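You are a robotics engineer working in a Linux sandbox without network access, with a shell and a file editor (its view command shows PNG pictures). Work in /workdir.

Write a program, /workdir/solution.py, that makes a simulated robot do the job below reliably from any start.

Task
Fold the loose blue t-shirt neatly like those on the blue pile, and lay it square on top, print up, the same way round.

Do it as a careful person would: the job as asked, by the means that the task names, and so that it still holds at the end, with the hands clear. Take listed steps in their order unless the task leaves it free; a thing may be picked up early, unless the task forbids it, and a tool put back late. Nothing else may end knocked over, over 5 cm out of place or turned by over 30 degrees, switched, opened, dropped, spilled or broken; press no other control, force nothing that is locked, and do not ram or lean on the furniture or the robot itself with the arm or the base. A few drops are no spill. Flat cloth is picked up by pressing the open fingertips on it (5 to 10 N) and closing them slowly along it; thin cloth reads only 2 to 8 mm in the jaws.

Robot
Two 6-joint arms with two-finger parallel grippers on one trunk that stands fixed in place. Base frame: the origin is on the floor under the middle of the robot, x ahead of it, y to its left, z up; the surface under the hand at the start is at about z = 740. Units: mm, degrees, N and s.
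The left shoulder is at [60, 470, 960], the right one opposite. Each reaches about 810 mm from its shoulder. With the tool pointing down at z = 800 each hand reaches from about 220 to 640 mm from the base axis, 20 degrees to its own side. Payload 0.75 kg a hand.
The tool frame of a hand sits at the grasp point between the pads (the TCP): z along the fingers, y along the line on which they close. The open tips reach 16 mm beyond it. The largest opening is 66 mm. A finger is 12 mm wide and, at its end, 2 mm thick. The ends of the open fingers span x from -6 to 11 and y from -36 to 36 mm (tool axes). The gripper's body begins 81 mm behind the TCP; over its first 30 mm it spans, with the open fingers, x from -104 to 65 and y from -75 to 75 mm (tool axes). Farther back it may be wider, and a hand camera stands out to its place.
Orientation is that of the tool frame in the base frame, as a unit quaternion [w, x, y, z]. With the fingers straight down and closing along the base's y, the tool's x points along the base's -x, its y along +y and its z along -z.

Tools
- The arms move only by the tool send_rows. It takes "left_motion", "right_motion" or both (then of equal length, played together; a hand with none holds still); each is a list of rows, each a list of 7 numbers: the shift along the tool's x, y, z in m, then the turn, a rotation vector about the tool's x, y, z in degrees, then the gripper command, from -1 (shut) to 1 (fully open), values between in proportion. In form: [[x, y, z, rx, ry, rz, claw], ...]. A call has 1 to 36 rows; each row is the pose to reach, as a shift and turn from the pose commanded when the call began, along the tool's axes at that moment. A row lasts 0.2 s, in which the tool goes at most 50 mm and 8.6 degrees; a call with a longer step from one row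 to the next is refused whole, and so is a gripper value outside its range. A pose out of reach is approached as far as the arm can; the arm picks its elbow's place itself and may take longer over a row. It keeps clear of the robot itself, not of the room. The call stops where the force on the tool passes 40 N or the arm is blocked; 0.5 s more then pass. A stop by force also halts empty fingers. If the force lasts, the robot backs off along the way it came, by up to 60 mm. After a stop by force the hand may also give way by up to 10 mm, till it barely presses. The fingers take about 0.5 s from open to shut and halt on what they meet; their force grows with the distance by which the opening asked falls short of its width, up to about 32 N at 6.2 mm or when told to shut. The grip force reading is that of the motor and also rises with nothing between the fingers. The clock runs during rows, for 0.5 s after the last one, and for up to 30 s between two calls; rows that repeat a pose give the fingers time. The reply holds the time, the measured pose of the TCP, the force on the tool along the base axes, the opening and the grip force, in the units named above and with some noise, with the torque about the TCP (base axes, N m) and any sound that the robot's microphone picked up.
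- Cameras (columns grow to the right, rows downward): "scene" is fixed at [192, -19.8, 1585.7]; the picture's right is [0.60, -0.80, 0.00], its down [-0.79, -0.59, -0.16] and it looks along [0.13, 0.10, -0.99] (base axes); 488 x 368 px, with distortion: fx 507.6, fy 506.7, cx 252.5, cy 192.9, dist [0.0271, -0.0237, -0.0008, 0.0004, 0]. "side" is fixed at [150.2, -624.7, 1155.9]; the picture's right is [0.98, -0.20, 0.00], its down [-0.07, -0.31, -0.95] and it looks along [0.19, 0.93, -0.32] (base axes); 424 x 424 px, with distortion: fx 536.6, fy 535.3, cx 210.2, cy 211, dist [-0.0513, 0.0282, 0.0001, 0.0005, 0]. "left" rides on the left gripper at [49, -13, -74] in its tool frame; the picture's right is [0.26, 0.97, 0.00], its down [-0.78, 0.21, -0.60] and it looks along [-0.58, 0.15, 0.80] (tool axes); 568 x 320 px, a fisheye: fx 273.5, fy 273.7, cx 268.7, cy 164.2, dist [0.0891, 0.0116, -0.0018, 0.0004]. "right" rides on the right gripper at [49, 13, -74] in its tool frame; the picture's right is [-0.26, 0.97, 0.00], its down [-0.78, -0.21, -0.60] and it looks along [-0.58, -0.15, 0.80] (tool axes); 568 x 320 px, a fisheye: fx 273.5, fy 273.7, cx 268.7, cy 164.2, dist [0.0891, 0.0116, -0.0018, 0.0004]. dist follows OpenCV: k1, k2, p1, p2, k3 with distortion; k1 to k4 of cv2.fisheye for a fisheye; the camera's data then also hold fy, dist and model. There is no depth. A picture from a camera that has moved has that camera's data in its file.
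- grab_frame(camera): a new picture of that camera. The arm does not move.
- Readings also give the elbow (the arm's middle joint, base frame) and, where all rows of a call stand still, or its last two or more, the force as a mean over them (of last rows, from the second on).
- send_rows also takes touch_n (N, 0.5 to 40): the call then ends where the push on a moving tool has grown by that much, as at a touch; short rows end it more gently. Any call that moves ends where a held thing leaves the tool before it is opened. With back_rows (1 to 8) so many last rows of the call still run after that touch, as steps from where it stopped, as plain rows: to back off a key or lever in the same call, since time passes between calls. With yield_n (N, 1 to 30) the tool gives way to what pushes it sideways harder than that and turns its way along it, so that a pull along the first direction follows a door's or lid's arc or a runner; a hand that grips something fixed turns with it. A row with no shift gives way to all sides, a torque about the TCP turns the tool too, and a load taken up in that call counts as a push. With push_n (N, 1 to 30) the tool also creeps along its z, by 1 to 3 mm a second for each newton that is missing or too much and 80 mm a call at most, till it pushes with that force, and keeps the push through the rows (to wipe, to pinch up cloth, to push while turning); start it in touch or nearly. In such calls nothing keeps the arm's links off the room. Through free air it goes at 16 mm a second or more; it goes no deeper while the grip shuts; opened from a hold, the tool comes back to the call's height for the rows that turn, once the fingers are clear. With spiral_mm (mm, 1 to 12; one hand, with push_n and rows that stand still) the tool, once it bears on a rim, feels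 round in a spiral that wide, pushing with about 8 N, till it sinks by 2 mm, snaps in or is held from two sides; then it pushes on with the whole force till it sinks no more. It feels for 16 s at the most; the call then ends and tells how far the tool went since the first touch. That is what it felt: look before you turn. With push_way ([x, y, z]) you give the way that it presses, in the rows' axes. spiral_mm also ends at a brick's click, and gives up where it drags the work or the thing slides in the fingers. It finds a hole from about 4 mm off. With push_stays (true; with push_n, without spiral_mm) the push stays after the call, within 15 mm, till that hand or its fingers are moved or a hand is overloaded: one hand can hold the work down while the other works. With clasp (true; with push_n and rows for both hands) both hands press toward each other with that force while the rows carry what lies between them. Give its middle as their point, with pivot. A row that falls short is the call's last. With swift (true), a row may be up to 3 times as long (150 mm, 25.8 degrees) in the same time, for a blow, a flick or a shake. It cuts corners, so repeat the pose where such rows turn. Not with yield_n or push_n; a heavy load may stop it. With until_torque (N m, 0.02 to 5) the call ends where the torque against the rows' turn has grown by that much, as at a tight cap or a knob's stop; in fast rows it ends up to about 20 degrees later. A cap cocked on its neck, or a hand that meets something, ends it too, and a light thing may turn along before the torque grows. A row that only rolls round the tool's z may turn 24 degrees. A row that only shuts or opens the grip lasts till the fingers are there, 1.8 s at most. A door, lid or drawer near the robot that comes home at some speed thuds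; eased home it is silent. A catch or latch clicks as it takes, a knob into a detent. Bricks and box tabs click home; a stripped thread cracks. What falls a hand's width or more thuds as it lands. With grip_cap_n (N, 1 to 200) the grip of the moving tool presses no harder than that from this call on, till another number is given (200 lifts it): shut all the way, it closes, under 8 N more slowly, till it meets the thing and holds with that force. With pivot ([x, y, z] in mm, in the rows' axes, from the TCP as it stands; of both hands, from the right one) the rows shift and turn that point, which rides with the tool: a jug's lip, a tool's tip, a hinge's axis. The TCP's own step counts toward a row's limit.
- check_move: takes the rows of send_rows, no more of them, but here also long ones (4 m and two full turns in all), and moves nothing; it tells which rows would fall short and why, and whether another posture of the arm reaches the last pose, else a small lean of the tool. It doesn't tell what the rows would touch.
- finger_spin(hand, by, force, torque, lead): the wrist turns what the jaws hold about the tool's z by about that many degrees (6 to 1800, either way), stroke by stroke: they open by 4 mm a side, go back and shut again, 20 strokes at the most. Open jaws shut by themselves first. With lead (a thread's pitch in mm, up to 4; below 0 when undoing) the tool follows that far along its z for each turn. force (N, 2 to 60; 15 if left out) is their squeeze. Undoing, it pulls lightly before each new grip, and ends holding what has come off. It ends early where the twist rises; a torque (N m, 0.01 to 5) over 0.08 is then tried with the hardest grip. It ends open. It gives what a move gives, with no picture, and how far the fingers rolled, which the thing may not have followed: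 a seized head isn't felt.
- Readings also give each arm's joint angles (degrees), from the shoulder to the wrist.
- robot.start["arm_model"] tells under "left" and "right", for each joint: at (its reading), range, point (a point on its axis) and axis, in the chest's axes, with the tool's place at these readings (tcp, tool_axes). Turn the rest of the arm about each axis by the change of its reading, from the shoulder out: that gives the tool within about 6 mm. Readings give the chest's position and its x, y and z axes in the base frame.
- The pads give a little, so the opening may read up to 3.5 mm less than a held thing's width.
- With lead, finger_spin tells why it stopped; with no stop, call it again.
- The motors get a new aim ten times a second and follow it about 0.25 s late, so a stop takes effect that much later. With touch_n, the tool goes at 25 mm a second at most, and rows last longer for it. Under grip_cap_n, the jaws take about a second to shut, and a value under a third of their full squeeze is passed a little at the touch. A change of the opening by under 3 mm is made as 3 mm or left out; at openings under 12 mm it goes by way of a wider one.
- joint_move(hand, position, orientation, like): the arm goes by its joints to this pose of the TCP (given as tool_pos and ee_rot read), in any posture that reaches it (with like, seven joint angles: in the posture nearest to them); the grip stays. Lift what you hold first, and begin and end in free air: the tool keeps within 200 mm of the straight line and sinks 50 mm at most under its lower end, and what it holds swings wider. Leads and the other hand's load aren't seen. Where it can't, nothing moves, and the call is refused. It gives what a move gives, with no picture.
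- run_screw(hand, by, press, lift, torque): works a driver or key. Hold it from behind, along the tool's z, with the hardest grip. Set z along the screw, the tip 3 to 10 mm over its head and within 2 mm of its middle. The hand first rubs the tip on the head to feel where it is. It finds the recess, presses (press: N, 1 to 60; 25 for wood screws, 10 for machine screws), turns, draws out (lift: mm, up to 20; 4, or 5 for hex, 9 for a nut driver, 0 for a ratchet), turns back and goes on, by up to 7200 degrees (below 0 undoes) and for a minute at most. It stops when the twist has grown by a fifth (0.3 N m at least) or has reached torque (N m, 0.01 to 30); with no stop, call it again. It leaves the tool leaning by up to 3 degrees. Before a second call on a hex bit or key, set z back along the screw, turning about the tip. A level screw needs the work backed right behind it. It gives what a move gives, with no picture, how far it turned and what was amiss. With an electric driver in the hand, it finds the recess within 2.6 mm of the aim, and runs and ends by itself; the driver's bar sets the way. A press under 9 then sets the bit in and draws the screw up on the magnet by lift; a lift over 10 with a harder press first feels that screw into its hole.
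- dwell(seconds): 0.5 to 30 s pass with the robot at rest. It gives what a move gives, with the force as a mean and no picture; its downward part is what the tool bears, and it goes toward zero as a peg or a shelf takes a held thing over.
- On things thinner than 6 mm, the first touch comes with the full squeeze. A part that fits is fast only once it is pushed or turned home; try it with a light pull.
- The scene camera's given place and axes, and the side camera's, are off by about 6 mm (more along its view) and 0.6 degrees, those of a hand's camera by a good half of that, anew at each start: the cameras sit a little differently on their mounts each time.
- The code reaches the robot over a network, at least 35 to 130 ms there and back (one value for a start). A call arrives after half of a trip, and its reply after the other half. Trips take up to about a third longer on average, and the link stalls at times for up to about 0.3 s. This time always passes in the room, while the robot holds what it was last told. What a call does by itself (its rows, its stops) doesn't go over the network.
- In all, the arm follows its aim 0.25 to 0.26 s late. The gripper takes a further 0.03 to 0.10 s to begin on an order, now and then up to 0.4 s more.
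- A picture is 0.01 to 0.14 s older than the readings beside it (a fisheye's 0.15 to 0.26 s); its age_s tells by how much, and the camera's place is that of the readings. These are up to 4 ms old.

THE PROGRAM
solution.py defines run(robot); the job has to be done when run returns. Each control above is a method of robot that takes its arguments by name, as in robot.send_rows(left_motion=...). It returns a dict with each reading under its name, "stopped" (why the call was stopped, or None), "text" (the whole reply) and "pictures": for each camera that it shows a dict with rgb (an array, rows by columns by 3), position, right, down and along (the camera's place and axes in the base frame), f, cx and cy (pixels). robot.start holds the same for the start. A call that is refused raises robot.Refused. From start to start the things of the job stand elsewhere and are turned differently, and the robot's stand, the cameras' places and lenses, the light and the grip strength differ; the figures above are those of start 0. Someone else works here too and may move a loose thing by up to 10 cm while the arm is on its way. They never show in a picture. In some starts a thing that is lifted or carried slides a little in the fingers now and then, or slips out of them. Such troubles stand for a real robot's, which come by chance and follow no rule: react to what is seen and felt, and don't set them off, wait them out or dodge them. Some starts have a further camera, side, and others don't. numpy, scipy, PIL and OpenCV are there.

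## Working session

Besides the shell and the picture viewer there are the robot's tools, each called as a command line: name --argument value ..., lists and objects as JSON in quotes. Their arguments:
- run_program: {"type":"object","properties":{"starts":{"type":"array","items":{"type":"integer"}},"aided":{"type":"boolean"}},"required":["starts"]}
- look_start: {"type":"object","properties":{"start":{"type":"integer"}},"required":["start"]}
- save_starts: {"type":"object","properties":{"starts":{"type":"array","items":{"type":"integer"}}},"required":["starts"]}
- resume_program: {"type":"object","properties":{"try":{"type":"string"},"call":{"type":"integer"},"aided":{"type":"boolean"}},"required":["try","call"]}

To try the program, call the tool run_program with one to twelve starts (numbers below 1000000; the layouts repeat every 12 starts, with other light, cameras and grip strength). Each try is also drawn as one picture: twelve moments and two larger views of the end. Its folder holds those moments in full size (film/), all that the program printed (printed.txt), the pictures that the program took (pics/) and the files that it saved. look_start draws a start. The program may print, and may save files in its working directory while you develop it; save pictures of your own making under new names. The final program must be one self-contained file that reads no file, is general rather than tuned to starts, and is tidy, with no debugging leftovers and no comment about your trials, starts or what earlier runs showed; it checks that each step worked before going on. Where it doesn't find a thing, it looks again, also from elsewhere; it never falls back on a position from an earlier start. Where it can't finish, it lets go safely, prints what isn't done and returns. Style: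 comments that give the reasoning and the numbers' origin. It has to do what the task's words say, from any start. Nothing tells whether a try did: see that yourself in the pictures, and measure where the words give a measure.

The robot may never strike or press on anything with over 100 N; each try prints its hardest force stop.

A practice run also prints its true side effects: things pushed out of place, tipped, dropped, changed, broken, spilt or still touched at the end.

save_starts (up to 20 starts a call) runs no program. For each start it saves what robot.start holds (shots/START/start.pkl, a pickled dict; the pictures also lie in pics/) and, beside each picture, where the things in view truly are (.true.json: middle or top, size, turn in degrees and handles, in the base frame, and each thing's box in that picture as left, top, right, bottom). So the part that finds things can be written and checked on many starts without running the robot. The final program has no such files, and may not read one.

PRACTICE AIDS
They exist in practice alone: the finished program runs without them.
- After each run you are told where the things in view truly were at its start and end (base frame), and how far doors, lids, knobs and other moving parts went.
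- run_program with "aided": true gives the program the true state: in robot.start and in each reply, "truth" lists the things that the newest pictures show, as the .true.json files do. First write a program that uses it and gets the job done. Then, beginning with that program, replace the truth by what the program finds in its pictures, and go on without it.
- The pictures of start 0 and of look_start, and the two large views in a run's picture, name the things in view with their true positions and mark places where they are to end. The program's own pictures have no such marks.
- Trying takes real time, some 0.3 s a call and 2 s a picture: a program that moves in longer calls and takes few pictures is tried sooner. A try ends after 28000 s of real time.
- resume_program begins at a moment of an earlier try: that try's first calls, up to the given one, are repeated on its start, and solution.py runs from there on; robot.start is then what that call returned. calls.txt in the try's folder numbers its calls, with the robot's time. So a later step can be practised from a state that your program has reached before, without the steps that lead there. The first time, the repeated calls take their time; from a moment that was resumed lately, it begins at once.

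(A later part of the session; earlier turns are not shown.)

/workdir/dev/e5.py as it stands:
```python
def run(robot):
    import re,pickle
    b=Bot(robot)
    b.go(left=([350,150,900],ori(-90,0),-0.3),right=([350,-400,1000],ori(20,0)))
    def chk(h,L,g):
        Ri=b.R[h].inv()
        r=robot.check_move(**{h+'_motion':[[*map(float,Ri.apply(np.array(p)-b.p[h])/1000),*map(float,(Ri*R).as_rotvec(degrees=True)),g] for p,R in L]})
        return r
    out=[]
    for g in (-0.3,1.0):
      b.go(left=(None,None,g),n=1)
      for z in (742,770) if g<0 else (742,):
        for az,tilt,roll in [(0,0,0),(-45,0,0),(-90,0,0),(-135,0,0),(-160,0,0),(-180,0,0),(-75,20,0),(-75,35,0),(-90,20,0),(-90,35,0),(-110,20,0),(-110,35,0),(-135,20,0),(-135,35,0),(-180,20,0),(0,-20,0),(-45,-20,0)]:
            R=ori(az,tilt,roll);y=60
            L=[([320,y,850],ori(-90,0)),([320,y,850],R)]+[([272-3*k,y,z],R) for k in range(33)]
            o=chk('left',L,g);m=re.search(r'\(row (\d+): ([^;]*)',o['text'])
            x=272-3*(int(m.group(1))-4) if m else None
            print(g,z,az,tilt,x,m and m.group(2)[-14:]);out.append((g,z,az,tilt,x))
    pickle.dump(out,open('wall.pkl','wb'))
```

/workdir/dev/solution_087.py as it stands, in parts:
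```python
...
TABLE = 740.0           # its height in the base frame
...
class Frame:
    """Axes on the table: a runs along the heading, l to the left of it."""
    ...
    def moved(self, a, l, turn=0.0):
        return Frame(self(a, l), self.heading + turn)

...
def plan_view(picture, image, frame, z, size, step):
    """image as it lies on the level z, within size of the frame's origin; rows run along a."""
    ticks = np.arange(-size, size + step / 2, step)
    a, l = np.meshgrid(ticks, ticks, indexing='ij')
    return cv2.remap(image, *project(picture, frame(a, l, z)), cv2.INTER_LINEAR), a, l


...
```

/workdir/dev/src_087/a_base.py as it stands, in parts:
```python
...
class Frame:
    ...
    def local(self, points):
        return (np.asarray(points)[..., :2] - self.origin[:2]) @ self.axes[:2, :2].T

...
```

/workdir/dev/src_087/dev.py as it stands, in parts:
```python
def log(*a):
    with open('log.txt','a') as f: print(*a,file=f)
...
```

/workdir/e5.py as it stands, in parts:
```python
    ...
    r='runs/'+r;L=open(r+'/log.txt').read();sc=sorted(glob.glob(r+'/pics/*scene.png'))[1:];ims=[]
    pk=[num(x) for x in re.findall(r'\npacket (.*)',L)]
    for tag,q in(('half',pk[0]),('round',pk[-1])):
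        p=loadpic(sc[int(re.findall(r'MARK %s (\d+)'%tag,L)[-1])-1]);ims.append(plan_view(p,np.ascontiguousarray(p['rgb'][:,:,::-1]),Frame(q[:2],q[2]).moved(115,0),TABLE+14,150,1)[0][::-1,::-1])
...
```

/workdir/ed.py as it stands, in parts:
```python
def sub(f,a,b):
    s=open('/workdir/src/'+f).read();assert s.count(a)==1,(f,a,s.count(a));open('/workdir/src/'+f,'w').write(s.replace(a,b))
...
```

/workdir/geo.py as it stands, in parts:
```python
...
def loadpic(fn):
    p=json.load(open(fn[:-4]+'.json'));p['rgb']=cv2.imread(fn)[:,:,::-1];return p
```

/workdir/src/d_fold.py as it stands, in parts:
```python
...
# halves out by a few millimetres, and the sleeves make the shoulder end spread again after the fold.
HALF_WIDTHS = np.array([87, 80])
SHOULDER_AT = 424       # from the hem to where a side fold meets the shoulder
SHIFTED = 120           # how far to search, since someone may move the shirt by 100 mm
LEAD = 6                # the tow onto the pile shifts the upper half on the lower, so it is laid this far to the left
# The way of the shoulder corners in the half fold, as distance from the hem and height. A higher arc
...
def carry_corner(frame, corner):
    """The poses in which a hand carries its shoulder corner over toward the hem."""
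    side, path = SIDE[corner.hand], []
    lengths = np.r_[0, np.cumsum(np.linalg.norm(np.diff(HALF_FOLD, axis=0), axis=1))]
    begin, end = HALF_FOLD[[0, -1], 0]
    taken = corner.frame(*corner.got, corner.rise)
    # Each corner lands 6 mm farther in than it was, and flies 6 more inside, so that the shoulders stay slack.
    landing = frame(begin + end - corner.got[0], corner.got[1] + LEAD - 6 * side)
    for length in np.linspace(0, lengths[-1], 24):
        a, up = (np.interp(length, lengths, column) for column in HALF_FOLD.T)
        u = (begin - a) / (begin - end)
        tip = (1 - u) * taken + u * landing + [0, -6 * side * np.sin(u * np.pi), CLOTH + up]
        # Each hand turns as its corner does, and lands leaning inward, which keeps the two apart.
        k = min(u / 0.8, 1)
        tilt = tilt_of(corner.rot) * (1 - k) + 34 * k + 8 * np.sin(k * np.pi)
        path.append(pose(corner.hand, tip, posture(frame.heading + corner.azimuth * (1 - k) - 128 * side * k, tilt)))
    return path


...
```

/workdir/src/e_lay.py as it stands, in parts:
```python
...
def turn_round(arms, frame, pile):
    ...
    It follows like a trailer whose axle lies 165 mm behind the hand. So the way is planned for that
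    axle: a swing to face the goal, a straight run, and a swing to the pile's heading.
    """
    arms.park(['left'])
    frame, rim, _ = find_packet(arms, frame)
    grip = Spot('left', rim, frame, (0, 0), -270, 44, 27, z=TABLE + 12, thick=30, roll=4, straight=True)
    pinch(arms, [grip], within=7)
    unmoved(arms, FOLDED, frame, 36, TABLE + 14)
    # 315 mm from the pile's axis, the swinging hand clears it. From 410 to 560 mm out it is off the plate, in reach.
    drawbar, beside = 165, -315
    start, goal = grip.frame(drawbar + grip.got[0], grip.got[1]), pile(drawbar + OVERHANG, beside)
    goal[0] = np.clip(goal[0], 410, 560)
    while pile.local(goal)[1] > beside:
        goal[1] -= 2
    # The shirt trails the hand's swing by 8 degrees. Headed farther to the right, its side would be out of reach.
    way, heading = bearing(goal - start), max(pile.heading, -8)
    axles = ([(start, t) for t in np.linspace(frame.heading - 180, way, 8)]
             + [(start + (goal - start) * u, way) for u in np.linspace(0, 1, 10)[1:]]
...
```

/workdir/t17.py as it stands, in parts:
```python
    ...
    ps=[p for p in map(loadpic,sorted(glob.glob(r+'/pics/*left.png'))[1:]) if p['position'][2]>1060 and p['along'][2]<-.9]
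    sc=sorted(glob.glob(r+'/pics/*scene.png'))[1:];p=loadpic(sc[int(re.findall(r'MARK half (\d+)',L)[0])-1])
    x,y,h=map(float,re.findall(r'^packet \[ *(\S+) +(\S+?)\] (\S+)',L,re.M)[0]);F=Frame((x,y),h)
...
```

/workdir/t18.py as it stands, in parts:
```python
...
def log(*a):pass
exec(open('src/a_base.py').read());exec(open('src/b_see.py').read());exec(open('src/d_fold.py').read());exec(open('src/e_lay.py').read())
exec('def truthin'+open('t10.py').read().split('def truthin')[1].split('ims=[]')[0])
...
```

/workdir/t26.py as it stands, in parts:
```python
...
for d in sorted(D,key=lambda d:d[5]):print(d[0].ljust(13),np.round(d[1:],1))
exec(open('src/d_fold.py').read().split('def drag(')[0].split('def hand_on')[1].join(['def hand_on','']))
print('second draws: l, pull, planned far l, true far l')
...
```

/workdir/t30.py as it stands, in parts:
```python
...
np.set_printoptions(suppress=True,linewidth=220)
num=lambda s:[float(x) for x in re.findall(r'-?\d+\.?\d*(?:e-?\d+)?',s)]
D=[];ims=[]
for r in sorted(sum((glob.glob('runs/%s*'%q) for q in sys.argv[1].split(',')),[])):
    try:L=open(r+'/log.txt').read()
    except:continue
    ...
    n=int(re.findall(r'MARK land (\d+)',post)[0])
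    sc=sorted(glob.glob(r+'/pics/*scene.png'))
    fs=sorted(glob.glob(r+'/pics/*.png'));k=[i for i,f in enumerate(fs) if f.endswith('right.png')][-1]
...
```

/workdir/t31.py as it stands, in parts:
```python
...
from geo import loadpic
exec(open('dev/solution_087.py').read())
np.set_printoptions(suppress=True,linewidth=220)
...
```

View /workdir/m.png

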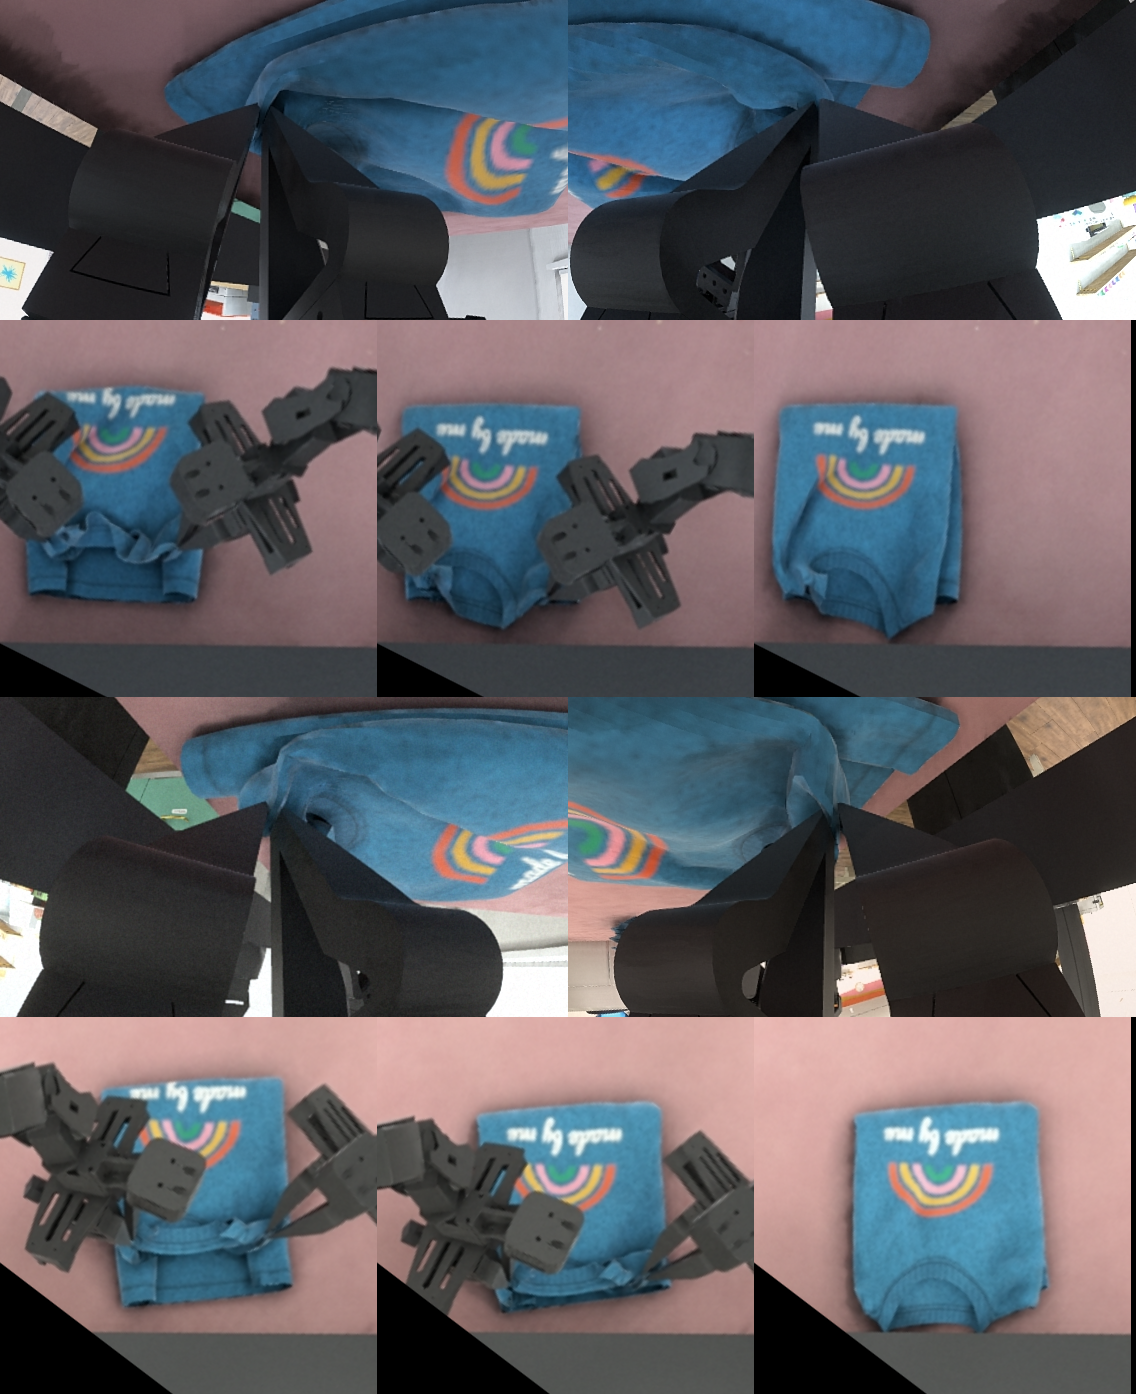

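```bash
cd /workdir && cp dev/land.pkl dev/land_old.pkl; cp dev/t31.npy dev/t31_old.npy; python t30.py 089 && python t31.py | cut -c1-200 | grep -v "~"; cp m.png m1.png; python - <<'EOF'
import glob,cv2,numpy as np,sys,re,ast
from geo import loadpic
exec(open('dev/solution_087.py').read())
num=lambda s:[float(x) for x in re.findall(r'-?\d+\.?\d*(?:e-?\d+)?',s)]
ims=[]
for r in sorted(glob.glob('runs/089*')):
    L=open(r+'/log.txt').read();sc=sorted(glob.glob(r+'/pics/*scene.png'))[1:]
    q=num(re.findall(r'\npacket (.*)',L)[0]);p=loadpic(sc[int(re.findall(r'MARK half (\d+)',L)[-1])-1])
    im=np.ascontiguousarray(plan_view(p,np.ascontiguousarray(p['rgb'][:,:,::-1]),Frame(q[:2],q[2]+180).moved(-115,0),TABLE+14,150,1.25)[0][::-1,::-1]);cv2.putText(im,r[5:],(3,14),0,0.4,(0,255,255),1);ims.append(im)
a=cv2.imread('m1.png');b=np.vstack([np.hstack(ims[i:i+6]) for i in(0,6)]);cv2.imwrite('m.png',np.vstack([a[:241],b[:241],a[241:],b[241:]]))
EOF
```

```text
12
089_start144  [ 17.  12.   1.   6.  12.  -5.  -4.  -3. 170.  22.  -2.  -4.  -3.  -1.] [ 82. -88.]
089_start145  [ 15.  17.  -7.   6.  12.  -2.   2.   4. 171.  22.  -1.  -9.  -6.  -1.] [ 90. -82.]
089_start146  [ 24.  29.  -3.   8.  19.  -5. -10.   1. 175.  18.   4.  -7. -10.  -6.] [ 88. -86.]
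089_start147  [ 28.  22.   3.   2.  20.  -8. -14.  -5. 179.  24.   3.  -8.  -9.  -7.] [ 84. -94.]
089_start148  [ 25.  32.  -2.   7.  16.  -9.  -3.   5. 174.  26.   3. -14.  -9.  -4.] [ 92. -82.]
089_start149  [ 10.  12.   1.   5.  15.   4.   1.  -1. 174.  20.   7.   7.   3.   6.] [ 86. -88.]
089_start150  [ 14.  11.  -3.  -2.  14.   0.  -3.  -4. 175.  28.   3.   3.  -1.   2.] [ 84. -92.]
089_start151  [ 7.  3. -1. 10. 12.  6.  1. nan nan 22. -9. -1. -6. -9.] [nan nan]
089_start152  [  8.   3.  -1.   3.   5.  -3.  -5.  -4. 170.  24.   1.  -1.  -2.   0.] [ 82. -88.]
089_start153  [  5.  10.  -8.   5.   4.  -1.   6.   6. 168.  30.   3.  -7.   1.   2.] [ 90. -78.]
089_start154  [ 17.  26.  -6.   6.  10.  -7.   4.   5. 171.  24.   2. -15.  -4.  -3.] [ 90. -80.]
089_start155  [ 19.  21.  -2.   4.  12.  -7.  -0.   2. 172.  24.  -4. -11.  -5.  -8.] [ 88. -84.]
off1 offH cor tips neck hemo hemc hemS wS hem n0 o0 h0 s0
[ 15.7  16.4  -2.3   4.8  12.6  -3.1  -2.1   0.5 172.7  23.8   1.   -5.7  -4.5  -2.5]
[7.3 9.3 3.2 2.8 4.7 4.5 5.4 3.8 3.  3.3 4.1 6.3 4.  4.3]
--- cleaner target
[11.1  6.7 11.7  5.6]
-10.0 182.0 166.6 089_start152
-9.0 183.0 167.6 089_start145
-8.0 178.0 166.6 089_start144
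-8.0 186.0 166.4 089_start153
-5.0 184.0 172.6 089_start150
-3.0 189.0 170.4 089_start154
-1.0 198.0 173.8 089_start146
2.0 186.0 171.2 089_start147
4.0 176.0 169.0 089_start155
4.0 193.0 174.6 089_start151
5.0 189.0 170.8 089_start148
5.0 197.0 167.8 089_start149
[167.5        171.33333333 170.25       169.66666667 170.16666667] [2.39791576 2.49443826 3.96074488 3.29983165 3.48409083] [np.float64(0.14), np.float64(0.48), np.float64(0.6), np.float64(0.48), np.f
```

View /workdir/m.png

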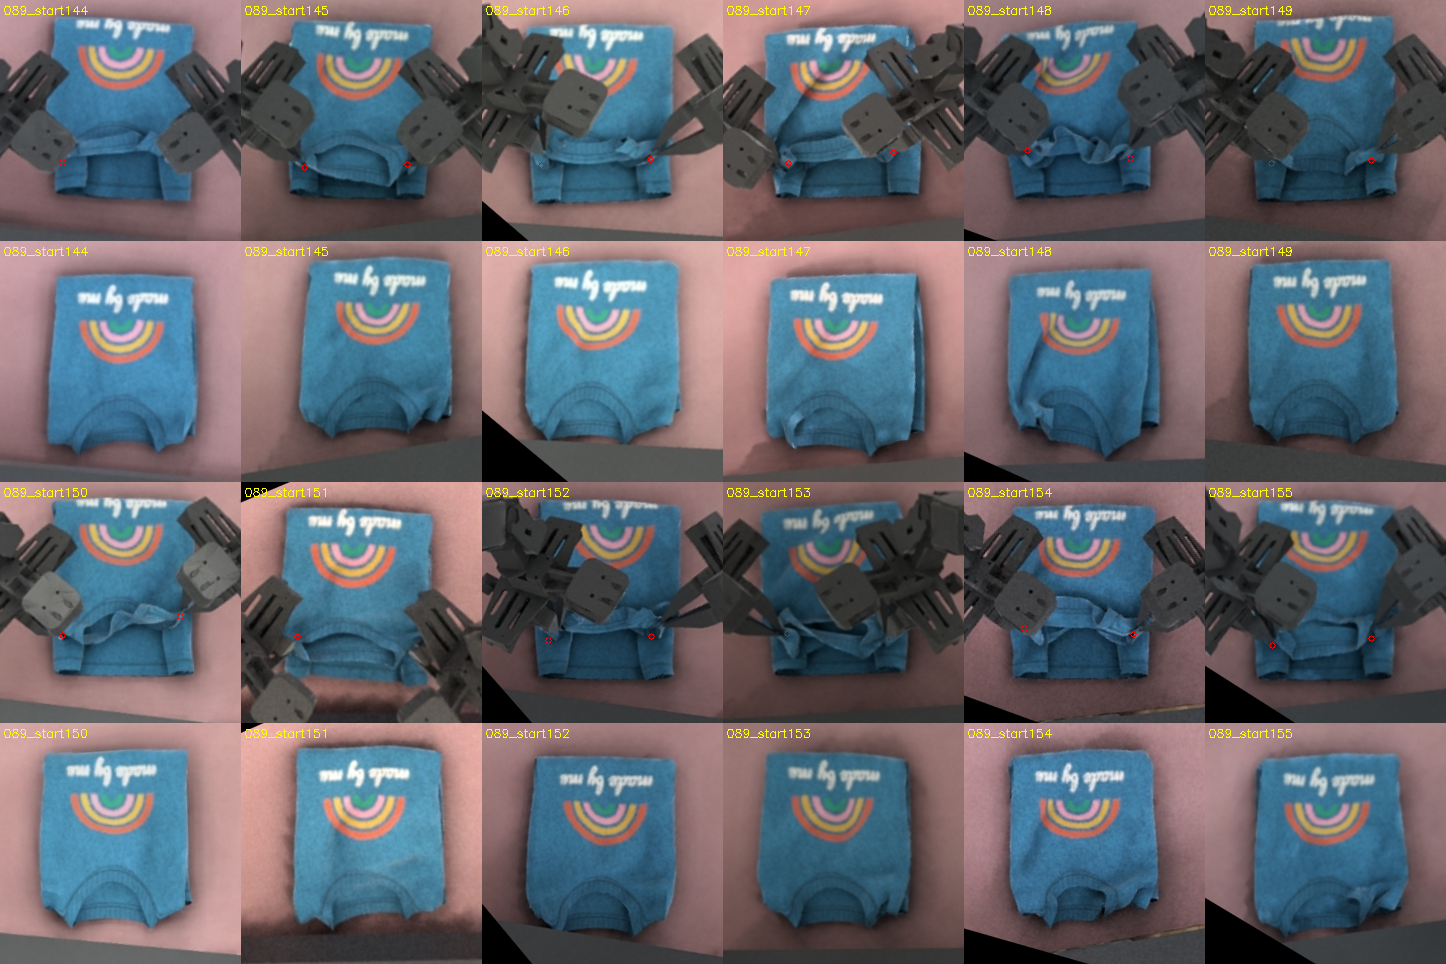

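```bash
cd /workdir && python e5.py 089_start148 089_start147 089_start154 089_start144; sed -n '/^MARK round/,/^MARK over/p' runs/089_start148/log.txt | cut -c1-220; cat runs/089_start148/calls.txt | sed -n '85,112p' | cut -c1-150
```

```text
MARK round 18
TRUTH round {'corners': [[225, 0, 745], [420, 31, 742], [391, 204, 747], [207, 156, 765]], 'top_z': 791, 'own_corners': [[381, 195, 749], [413, 50, 747], [310, 114, 749], [325, 82, 745]], 'neck': [426, 88, 745]}
locate [235. 469.] -17.0 0.98
gauge [-5. -2.] -1.0
seen ('F', [232.64545307573988, 469.3108008509999], -16.045109021430683)
MARK bare 18
PILE bare [339.0, 468.0, 792.0] -16.0
TRUTH bare {'corners': [[225, 0, 745], [420, 31, 742], [391, 204, 747], [207, 156, 765]], 'top_z': 791, 'own_corners': [[381, 195, 749], [413, 50, 747], [310, 114, 749], [325, 82, 745]], 'neck': [426, 88, 745]}
  look left [-8. 23.] 2 0.99 lag [ 2. -2.  4.] tilt 0.0 az 0.0 rise 0
  look left [1. 4.] 0 0.99 lag [ 1. -3. -2.] tilt 0.0 az 0.0 rise 0
  look left [ -3. -10.] 4 0.96 lag [ 2. -4. -3.] tilt 0.0 az 0.0 rise 0
survey [336. 459.   0.] -12.4
P [228.38270685 482.69064106   0.        ] -12.38710212457094 W [215.45038784  90.97973964   0.        ] 7.0
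  look left [1. 5.] 2 0.99 lag [ 3. -3.  5.] tilt 0.0 az 0.0 rise 0
  look left [ 0. -4.] 2 1.0 lag [ 3. -2.  6.] tilt 0.0 az 0.0 rise 0
   press [('l', 0.53, np.float64(746.2), np.float64(6.0), 6.7)]
   press [('l', 0.54, np.float64(745.2), np.float64(7.8), 9.6)]
   press [('l', 0.54, np.float64(744.7), np.float64(9.2), 14.8)]
down t 149.5 | l [306. 178. 736.] e[ 6. -4.  9.] F[-2.  4. 15.] w65.9
  miss left [-2. -0.]
shut t 152.4 | l [307. 168. 737.] e[ 6. -7. 10.] F[-3.  2. 12.] w8.6
unmoved [-5. 11.] 0.91
got [104.  70.] [2. 1. 0.]
CHECK held 104
laid t 156.1 | l [393. 506. 820.] e[ 2. -3.  3.] F[ 2. -1.  4.] w8.3
CHECK square 106
rainbow 0.91 (array([114.,   2.]), -6.0)
  print [55.  6.] -6
MARK over 19
85 130.0 s grab_frame
86 134.2 s send_rows
87 134.3 s grab_frame
88 138.2 s send_rows
89 138.4 s grab_frame
90 139.2 s send_rows
91 139.3 s grab_frame
92 140.7 s send_rows
93 140.8 s grab_frame
94 141.9 s send_rows
95 144.7 s send_rows
96 144.7 s grab_frame
97 146.4 s send_rows
98 146.5 s grab_frame
99 147.9 s send_rows
100 148.7 s send_rows
101 149.5 s send_rows
102 151.0 s send_rows
103 152.4 s send_rows
104 152.4 s grab_frame
105 156.1 s send_rows
106 159.1 s send_rows
107 162.1 s send_rows
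108 162.1 s grab_frame
109 164.6 s send_rows
110 164.7 s grab_frame
111 166.6 s send_rows
112 166.7 s grab_frame
```

View /workdir/m.png

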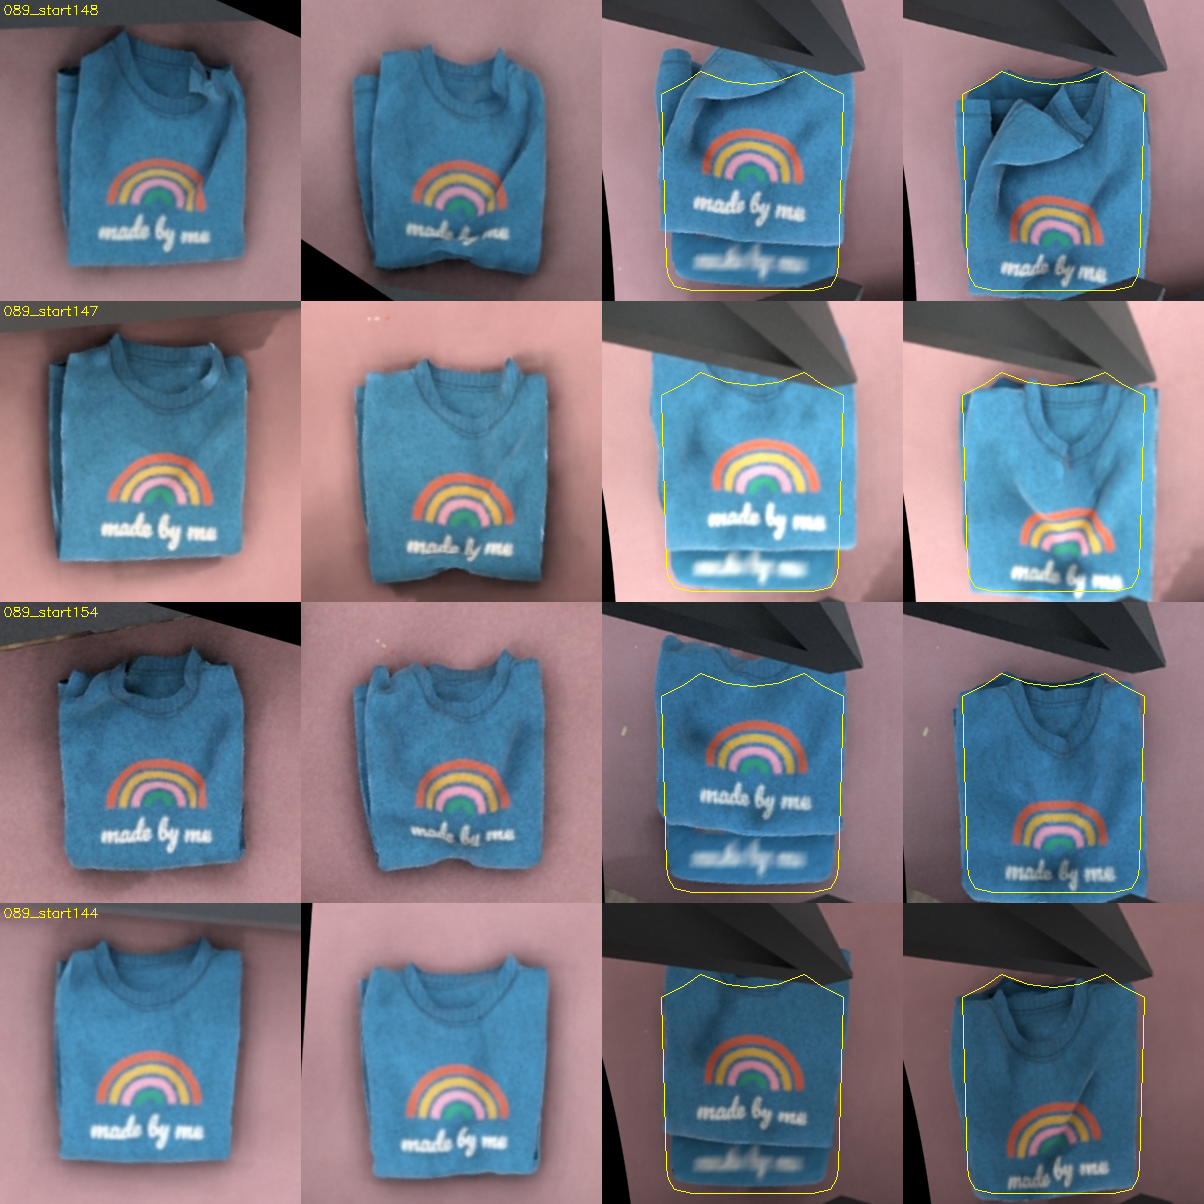

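```bash
cd /workdir && grep "^PILE\|^strip\|^packet\|^pull\|^turned\|^pile\|^land\|SHORT" runs/089_start144/log.txt | cut -c1-200; for r in runs/08[3468]*; do echo $r $(grep "^PILE \(pile\|bare\)" $r/log.txt | tr '\n' ' '); done | grep "start\(120\|84\|132\)"; grep -n "" runs/089_start144/calls.txt | head -0; ls runs/089_start144/film
```

```text
pull [  0. -80.   0.]
strip [271. -95.] 12.5 len 440.0 w [169, 169, 166, 166, 169] off 50.5
pull 1 [-63.  49.   0.] to [198. -44.   0.] 6
strip [201. -41.] 5.9 len 442.0 w [163, 168, 166, 168, 168] off 0.0
land t 83.2 | l [256.  39. 774.] e[ 4. -2.  7.] F[ 2. -2.  4.] w2.5 | r [280. -94. 774.] e[5. 2. 6.] F[1. 1. 4.] w2.7
land t 85.3 | l [211.  32. 774.] e[ 4. -1.  6.] F[ 2. -1.  5.] w2.5 | r [237. -99. 774.] e[5. 1. 5.] F[2. 1. 4.] w2.7
packet [422. -20.] 184.880851270394 [224. 188.]
pile? (380, 460) [356. 442.] 0.0 0.97
pile [354. 444.] 6.0 0.98
PILE pile [363.0, 419.0, 792.0] 2.0
packet [422. -22.] 183.880851270394 [225. 187.]
turned t 119.4 | l [329. 101. 765.] e[-0.  2.  3.] F[-6.  9.  2.] w3.1
packet [315. 130.] 4.5 [224. 190.]
PILE bare [354.0, 424.0, 792.0] -4.0
PILE over [354.0, 424.0, 792.0] -4.0
PILE laid [354.0, 424.0, 792.0] -4.0
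PILE laid [353.0, 424.0, 792.0] -4.0
PILE end [353.0, 424.0, 792.0] -4.0
runs/083_start120 PILE pile [363.0, 419.0, 792.0] 2.0 PILE bare [363.0, 419.0, 792.0] 2.0
runs/086_start84 PILE pile [363.0, 419.0, 792.0] 2.0 PILE bare [363.0, 419.0, 792.0] 2.0
00_0s.png
01_17s.png
02_25s.png
03_41s.png
04_52s.png
05_69s.png
06_83s.png
07_91s.png
08_106s.png
09_127s.png
10_158s.png
11_195s.png
```

View /workdir/runs/089_start144/film.png

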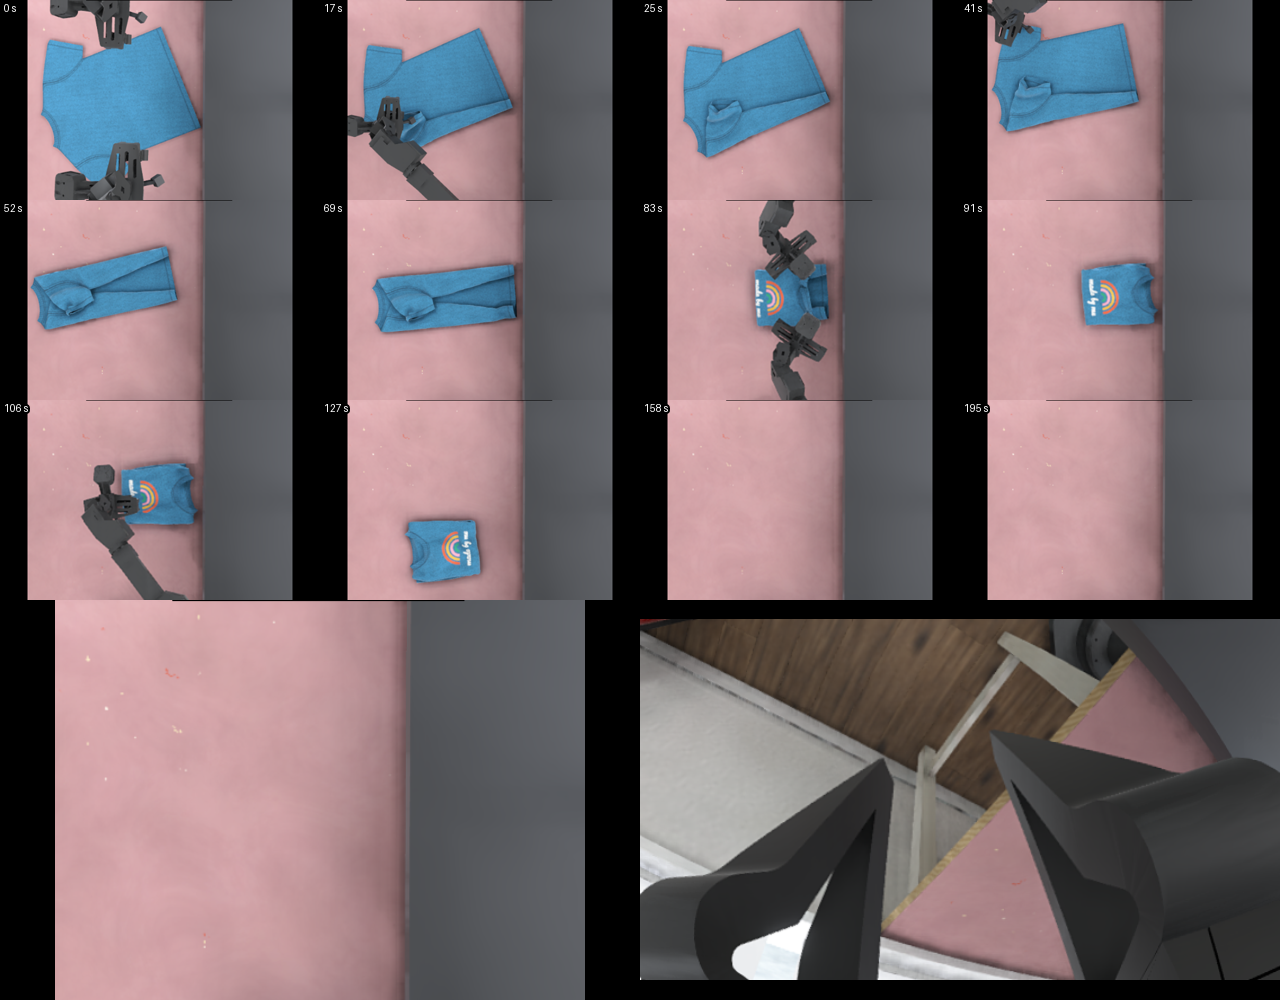

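```bash
cd /workdir && python - <<'EOF'
import glob,re,numpy as np
exec(open('src/a_base.py').read())
np.set_printoptions(suppress=True,linewidth=200)
num=lambda s:[float(x) for x in re.findall(r'-?\d+\.?\d*',s)]
R=[]
for r in sorted(glob.glob('runs/07[5-8]*')+glob.glob('runs/08[34689]*')):
    try:L=open(r+'/log.txt').read()
    except:continue
    a=re.findall(r'\npile (\[.*)',L);b=re.findall(r'PILE pile (.*)',L);c=re.findall(r'PILE bare (.*)',L);k=re.findall(r'\npacket (.*)',L);t=re.findall(r'\nturned t \S+ (.*)',L)
    if not(a and b and c and t):continue
    a,b,c,k=num(a[-1]),num(b[-1]),num(c[-1]),num(k[-1]);F=Frame(b[:2],b[3]);ax=F.local(Frame(k[:2],k[2])(165,0))
    R.append([*F.local(np.array(a[:2])),a[2]-b[3],*ax,k[2]-b[3],np.hypot(c[0]-b[0],c[1]-b[1]),b[0],b[1],b[3],k[0],k[1]])
R=np.array(R);print(len(R));print(R.mean(0).round(1));print(R.std(0).round(1));print(R[np.argsort(-R[:,4])][:10].round());print(R[np.argsort(R[:,4])][:6].round())
EOF
```

```text
42
[   3.9   -0.1    1.1   98.9 -303.5   15.     0.2  378.1  457.     0.8  321.4  115.4]
[14.1 13.7  2.1 45.1 19.5  6.2  1.6 20.8 47.3 18.9 76.2 55.5]
[[  15.    4.    2.  110. -272.   17.    0.  377.  409.   10.  386.   85.]
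 [  -5.   12.    2.  160. -275.   22.    0.  372.  536.  -26.  231.  230.]
 [ -25.   14.    2.   59. -275.   18.    0.  371.  412.   20.  391.   72.]
 [  -9.   19.    4.   97. -279.    8.    0.  363.  419.    2.  307.  115.]
 [  -8.   25.    4.  107. -280.    2.   10.  363.  419.    2.  315.  130.]
 [ -18.    8.    2.   56. -281.   18.    0.  371.  412.   20.  390.   66.]
 [ -10.   10.   -1.  135. -282.   24.    0.  398.  500.  -25.  236.  192.]
 [ -21.    4.    1.   46. -282.   23.    0.  371.  412.   20.  390.   50.]
 [  19.    4.    1.  113. -283.    7.    0.  377.  409.   10.  380.  102.]
 [  -8.   20.    4.  100. -284.    5.    0.  363.  419.    2.  309.  119.]]
[[  23.  -16.    0.  158. -347.   20.    0.  375.  505.  -24.  214.  135.]
 [  18.  -23.    0.  150. -347.   18.    0.  338.  469.  -16.  222.   90.]
 [  20.  -14.    0.  164. -334.   22.    0.  375.  505.  -24.  224.  137.]
 [  19.  -28.    0.  137. -332.   23.    0.  339.  468.  -16.  215.   91.]
 [  17.  -25.    0.  144. -331.   24.    0.  339.  468.  -16.  223.   87.]
 [  28.   -9.   -1.  162. -328.   22.    0.  375.  505.  -24.  225.  144.]]
```

```bash
cd /workdir && grep -n "315\|LEAD\|6 \* side\|lands 6" src/*.py | cut -c1-190 && python - <<'EOF'
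from ed import *
sub('e_lay.py',"    # 315 mm from the pile's axis, the swinging hand clears it. From 410 to 560 mm out it is off the plate, in reach.\n    drawbar, beside = 165, -315",
"    # 335 mm from the pile's axis the swinging hand clears it, even if the pile was seen 30 mm off.\n    # From 410 to 560 mm out, the hand keeps off the base plate and in reach.\n    drawbar, beside = 165, -335")
sub('d_fold.py',"LEAD = 6 ","LEAD = 3 ")
sub('d_fold.py',"HALF_WIDTHS = np.array([87, 80])","HALF_WIDTHS = np.array([88, 81])")
sub('d_fold.py',"Each corner lands 6 mm farther in","Each corner lands 5 mm farther in")
sub('d_fold.py',"corner.got[1] + LEAD - 6 * side)","corner.got[1] + LEAD - 5 * side)")
EOF
python mk.py x3
```

```text
src/d_fold.py:9:LEAD = 6                # the tow onto the pile shifts the upper half on the lower, so it is laid this far to the left
src/d_fold.py:59:    cuff = Spot(hand, SHIRT, frame, (315, 237.5 * side), 28 * side, 34, 23)
src/d_fold.py:211:    return np.clip((tips['left'][1] + tips['right'][1]) / 2 - swing - LEAD, -20, 20)
src/d_fold.py:238:    # Each corner lands 6 mm farther in than it was, and flies 6 more inside, so that the shoulders stay slack.
src/d_fold.py:239:    landing = frame(begin + end - corner.got[0], corner.got[1] + LEAD - 6 * side)
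src/d_fold.py:243:        tip = (1 - u) * taken + u * landing + [0, -6 * side * np.sin(u * np.pi), CLOTH + up]
src/e_lay.py:104:    # 315 mm from the pile's axis, the swinging hand clears it. From 410 to 560 mm out it is off the plate, in reach.
src/e_lay.py:105:    drawbar, beside = 165, -315
src/x1.py:2:    s=SIDE[hand];edge=np.array([315,238*s]);at=edge-11*unit(118*s)[:2]
```

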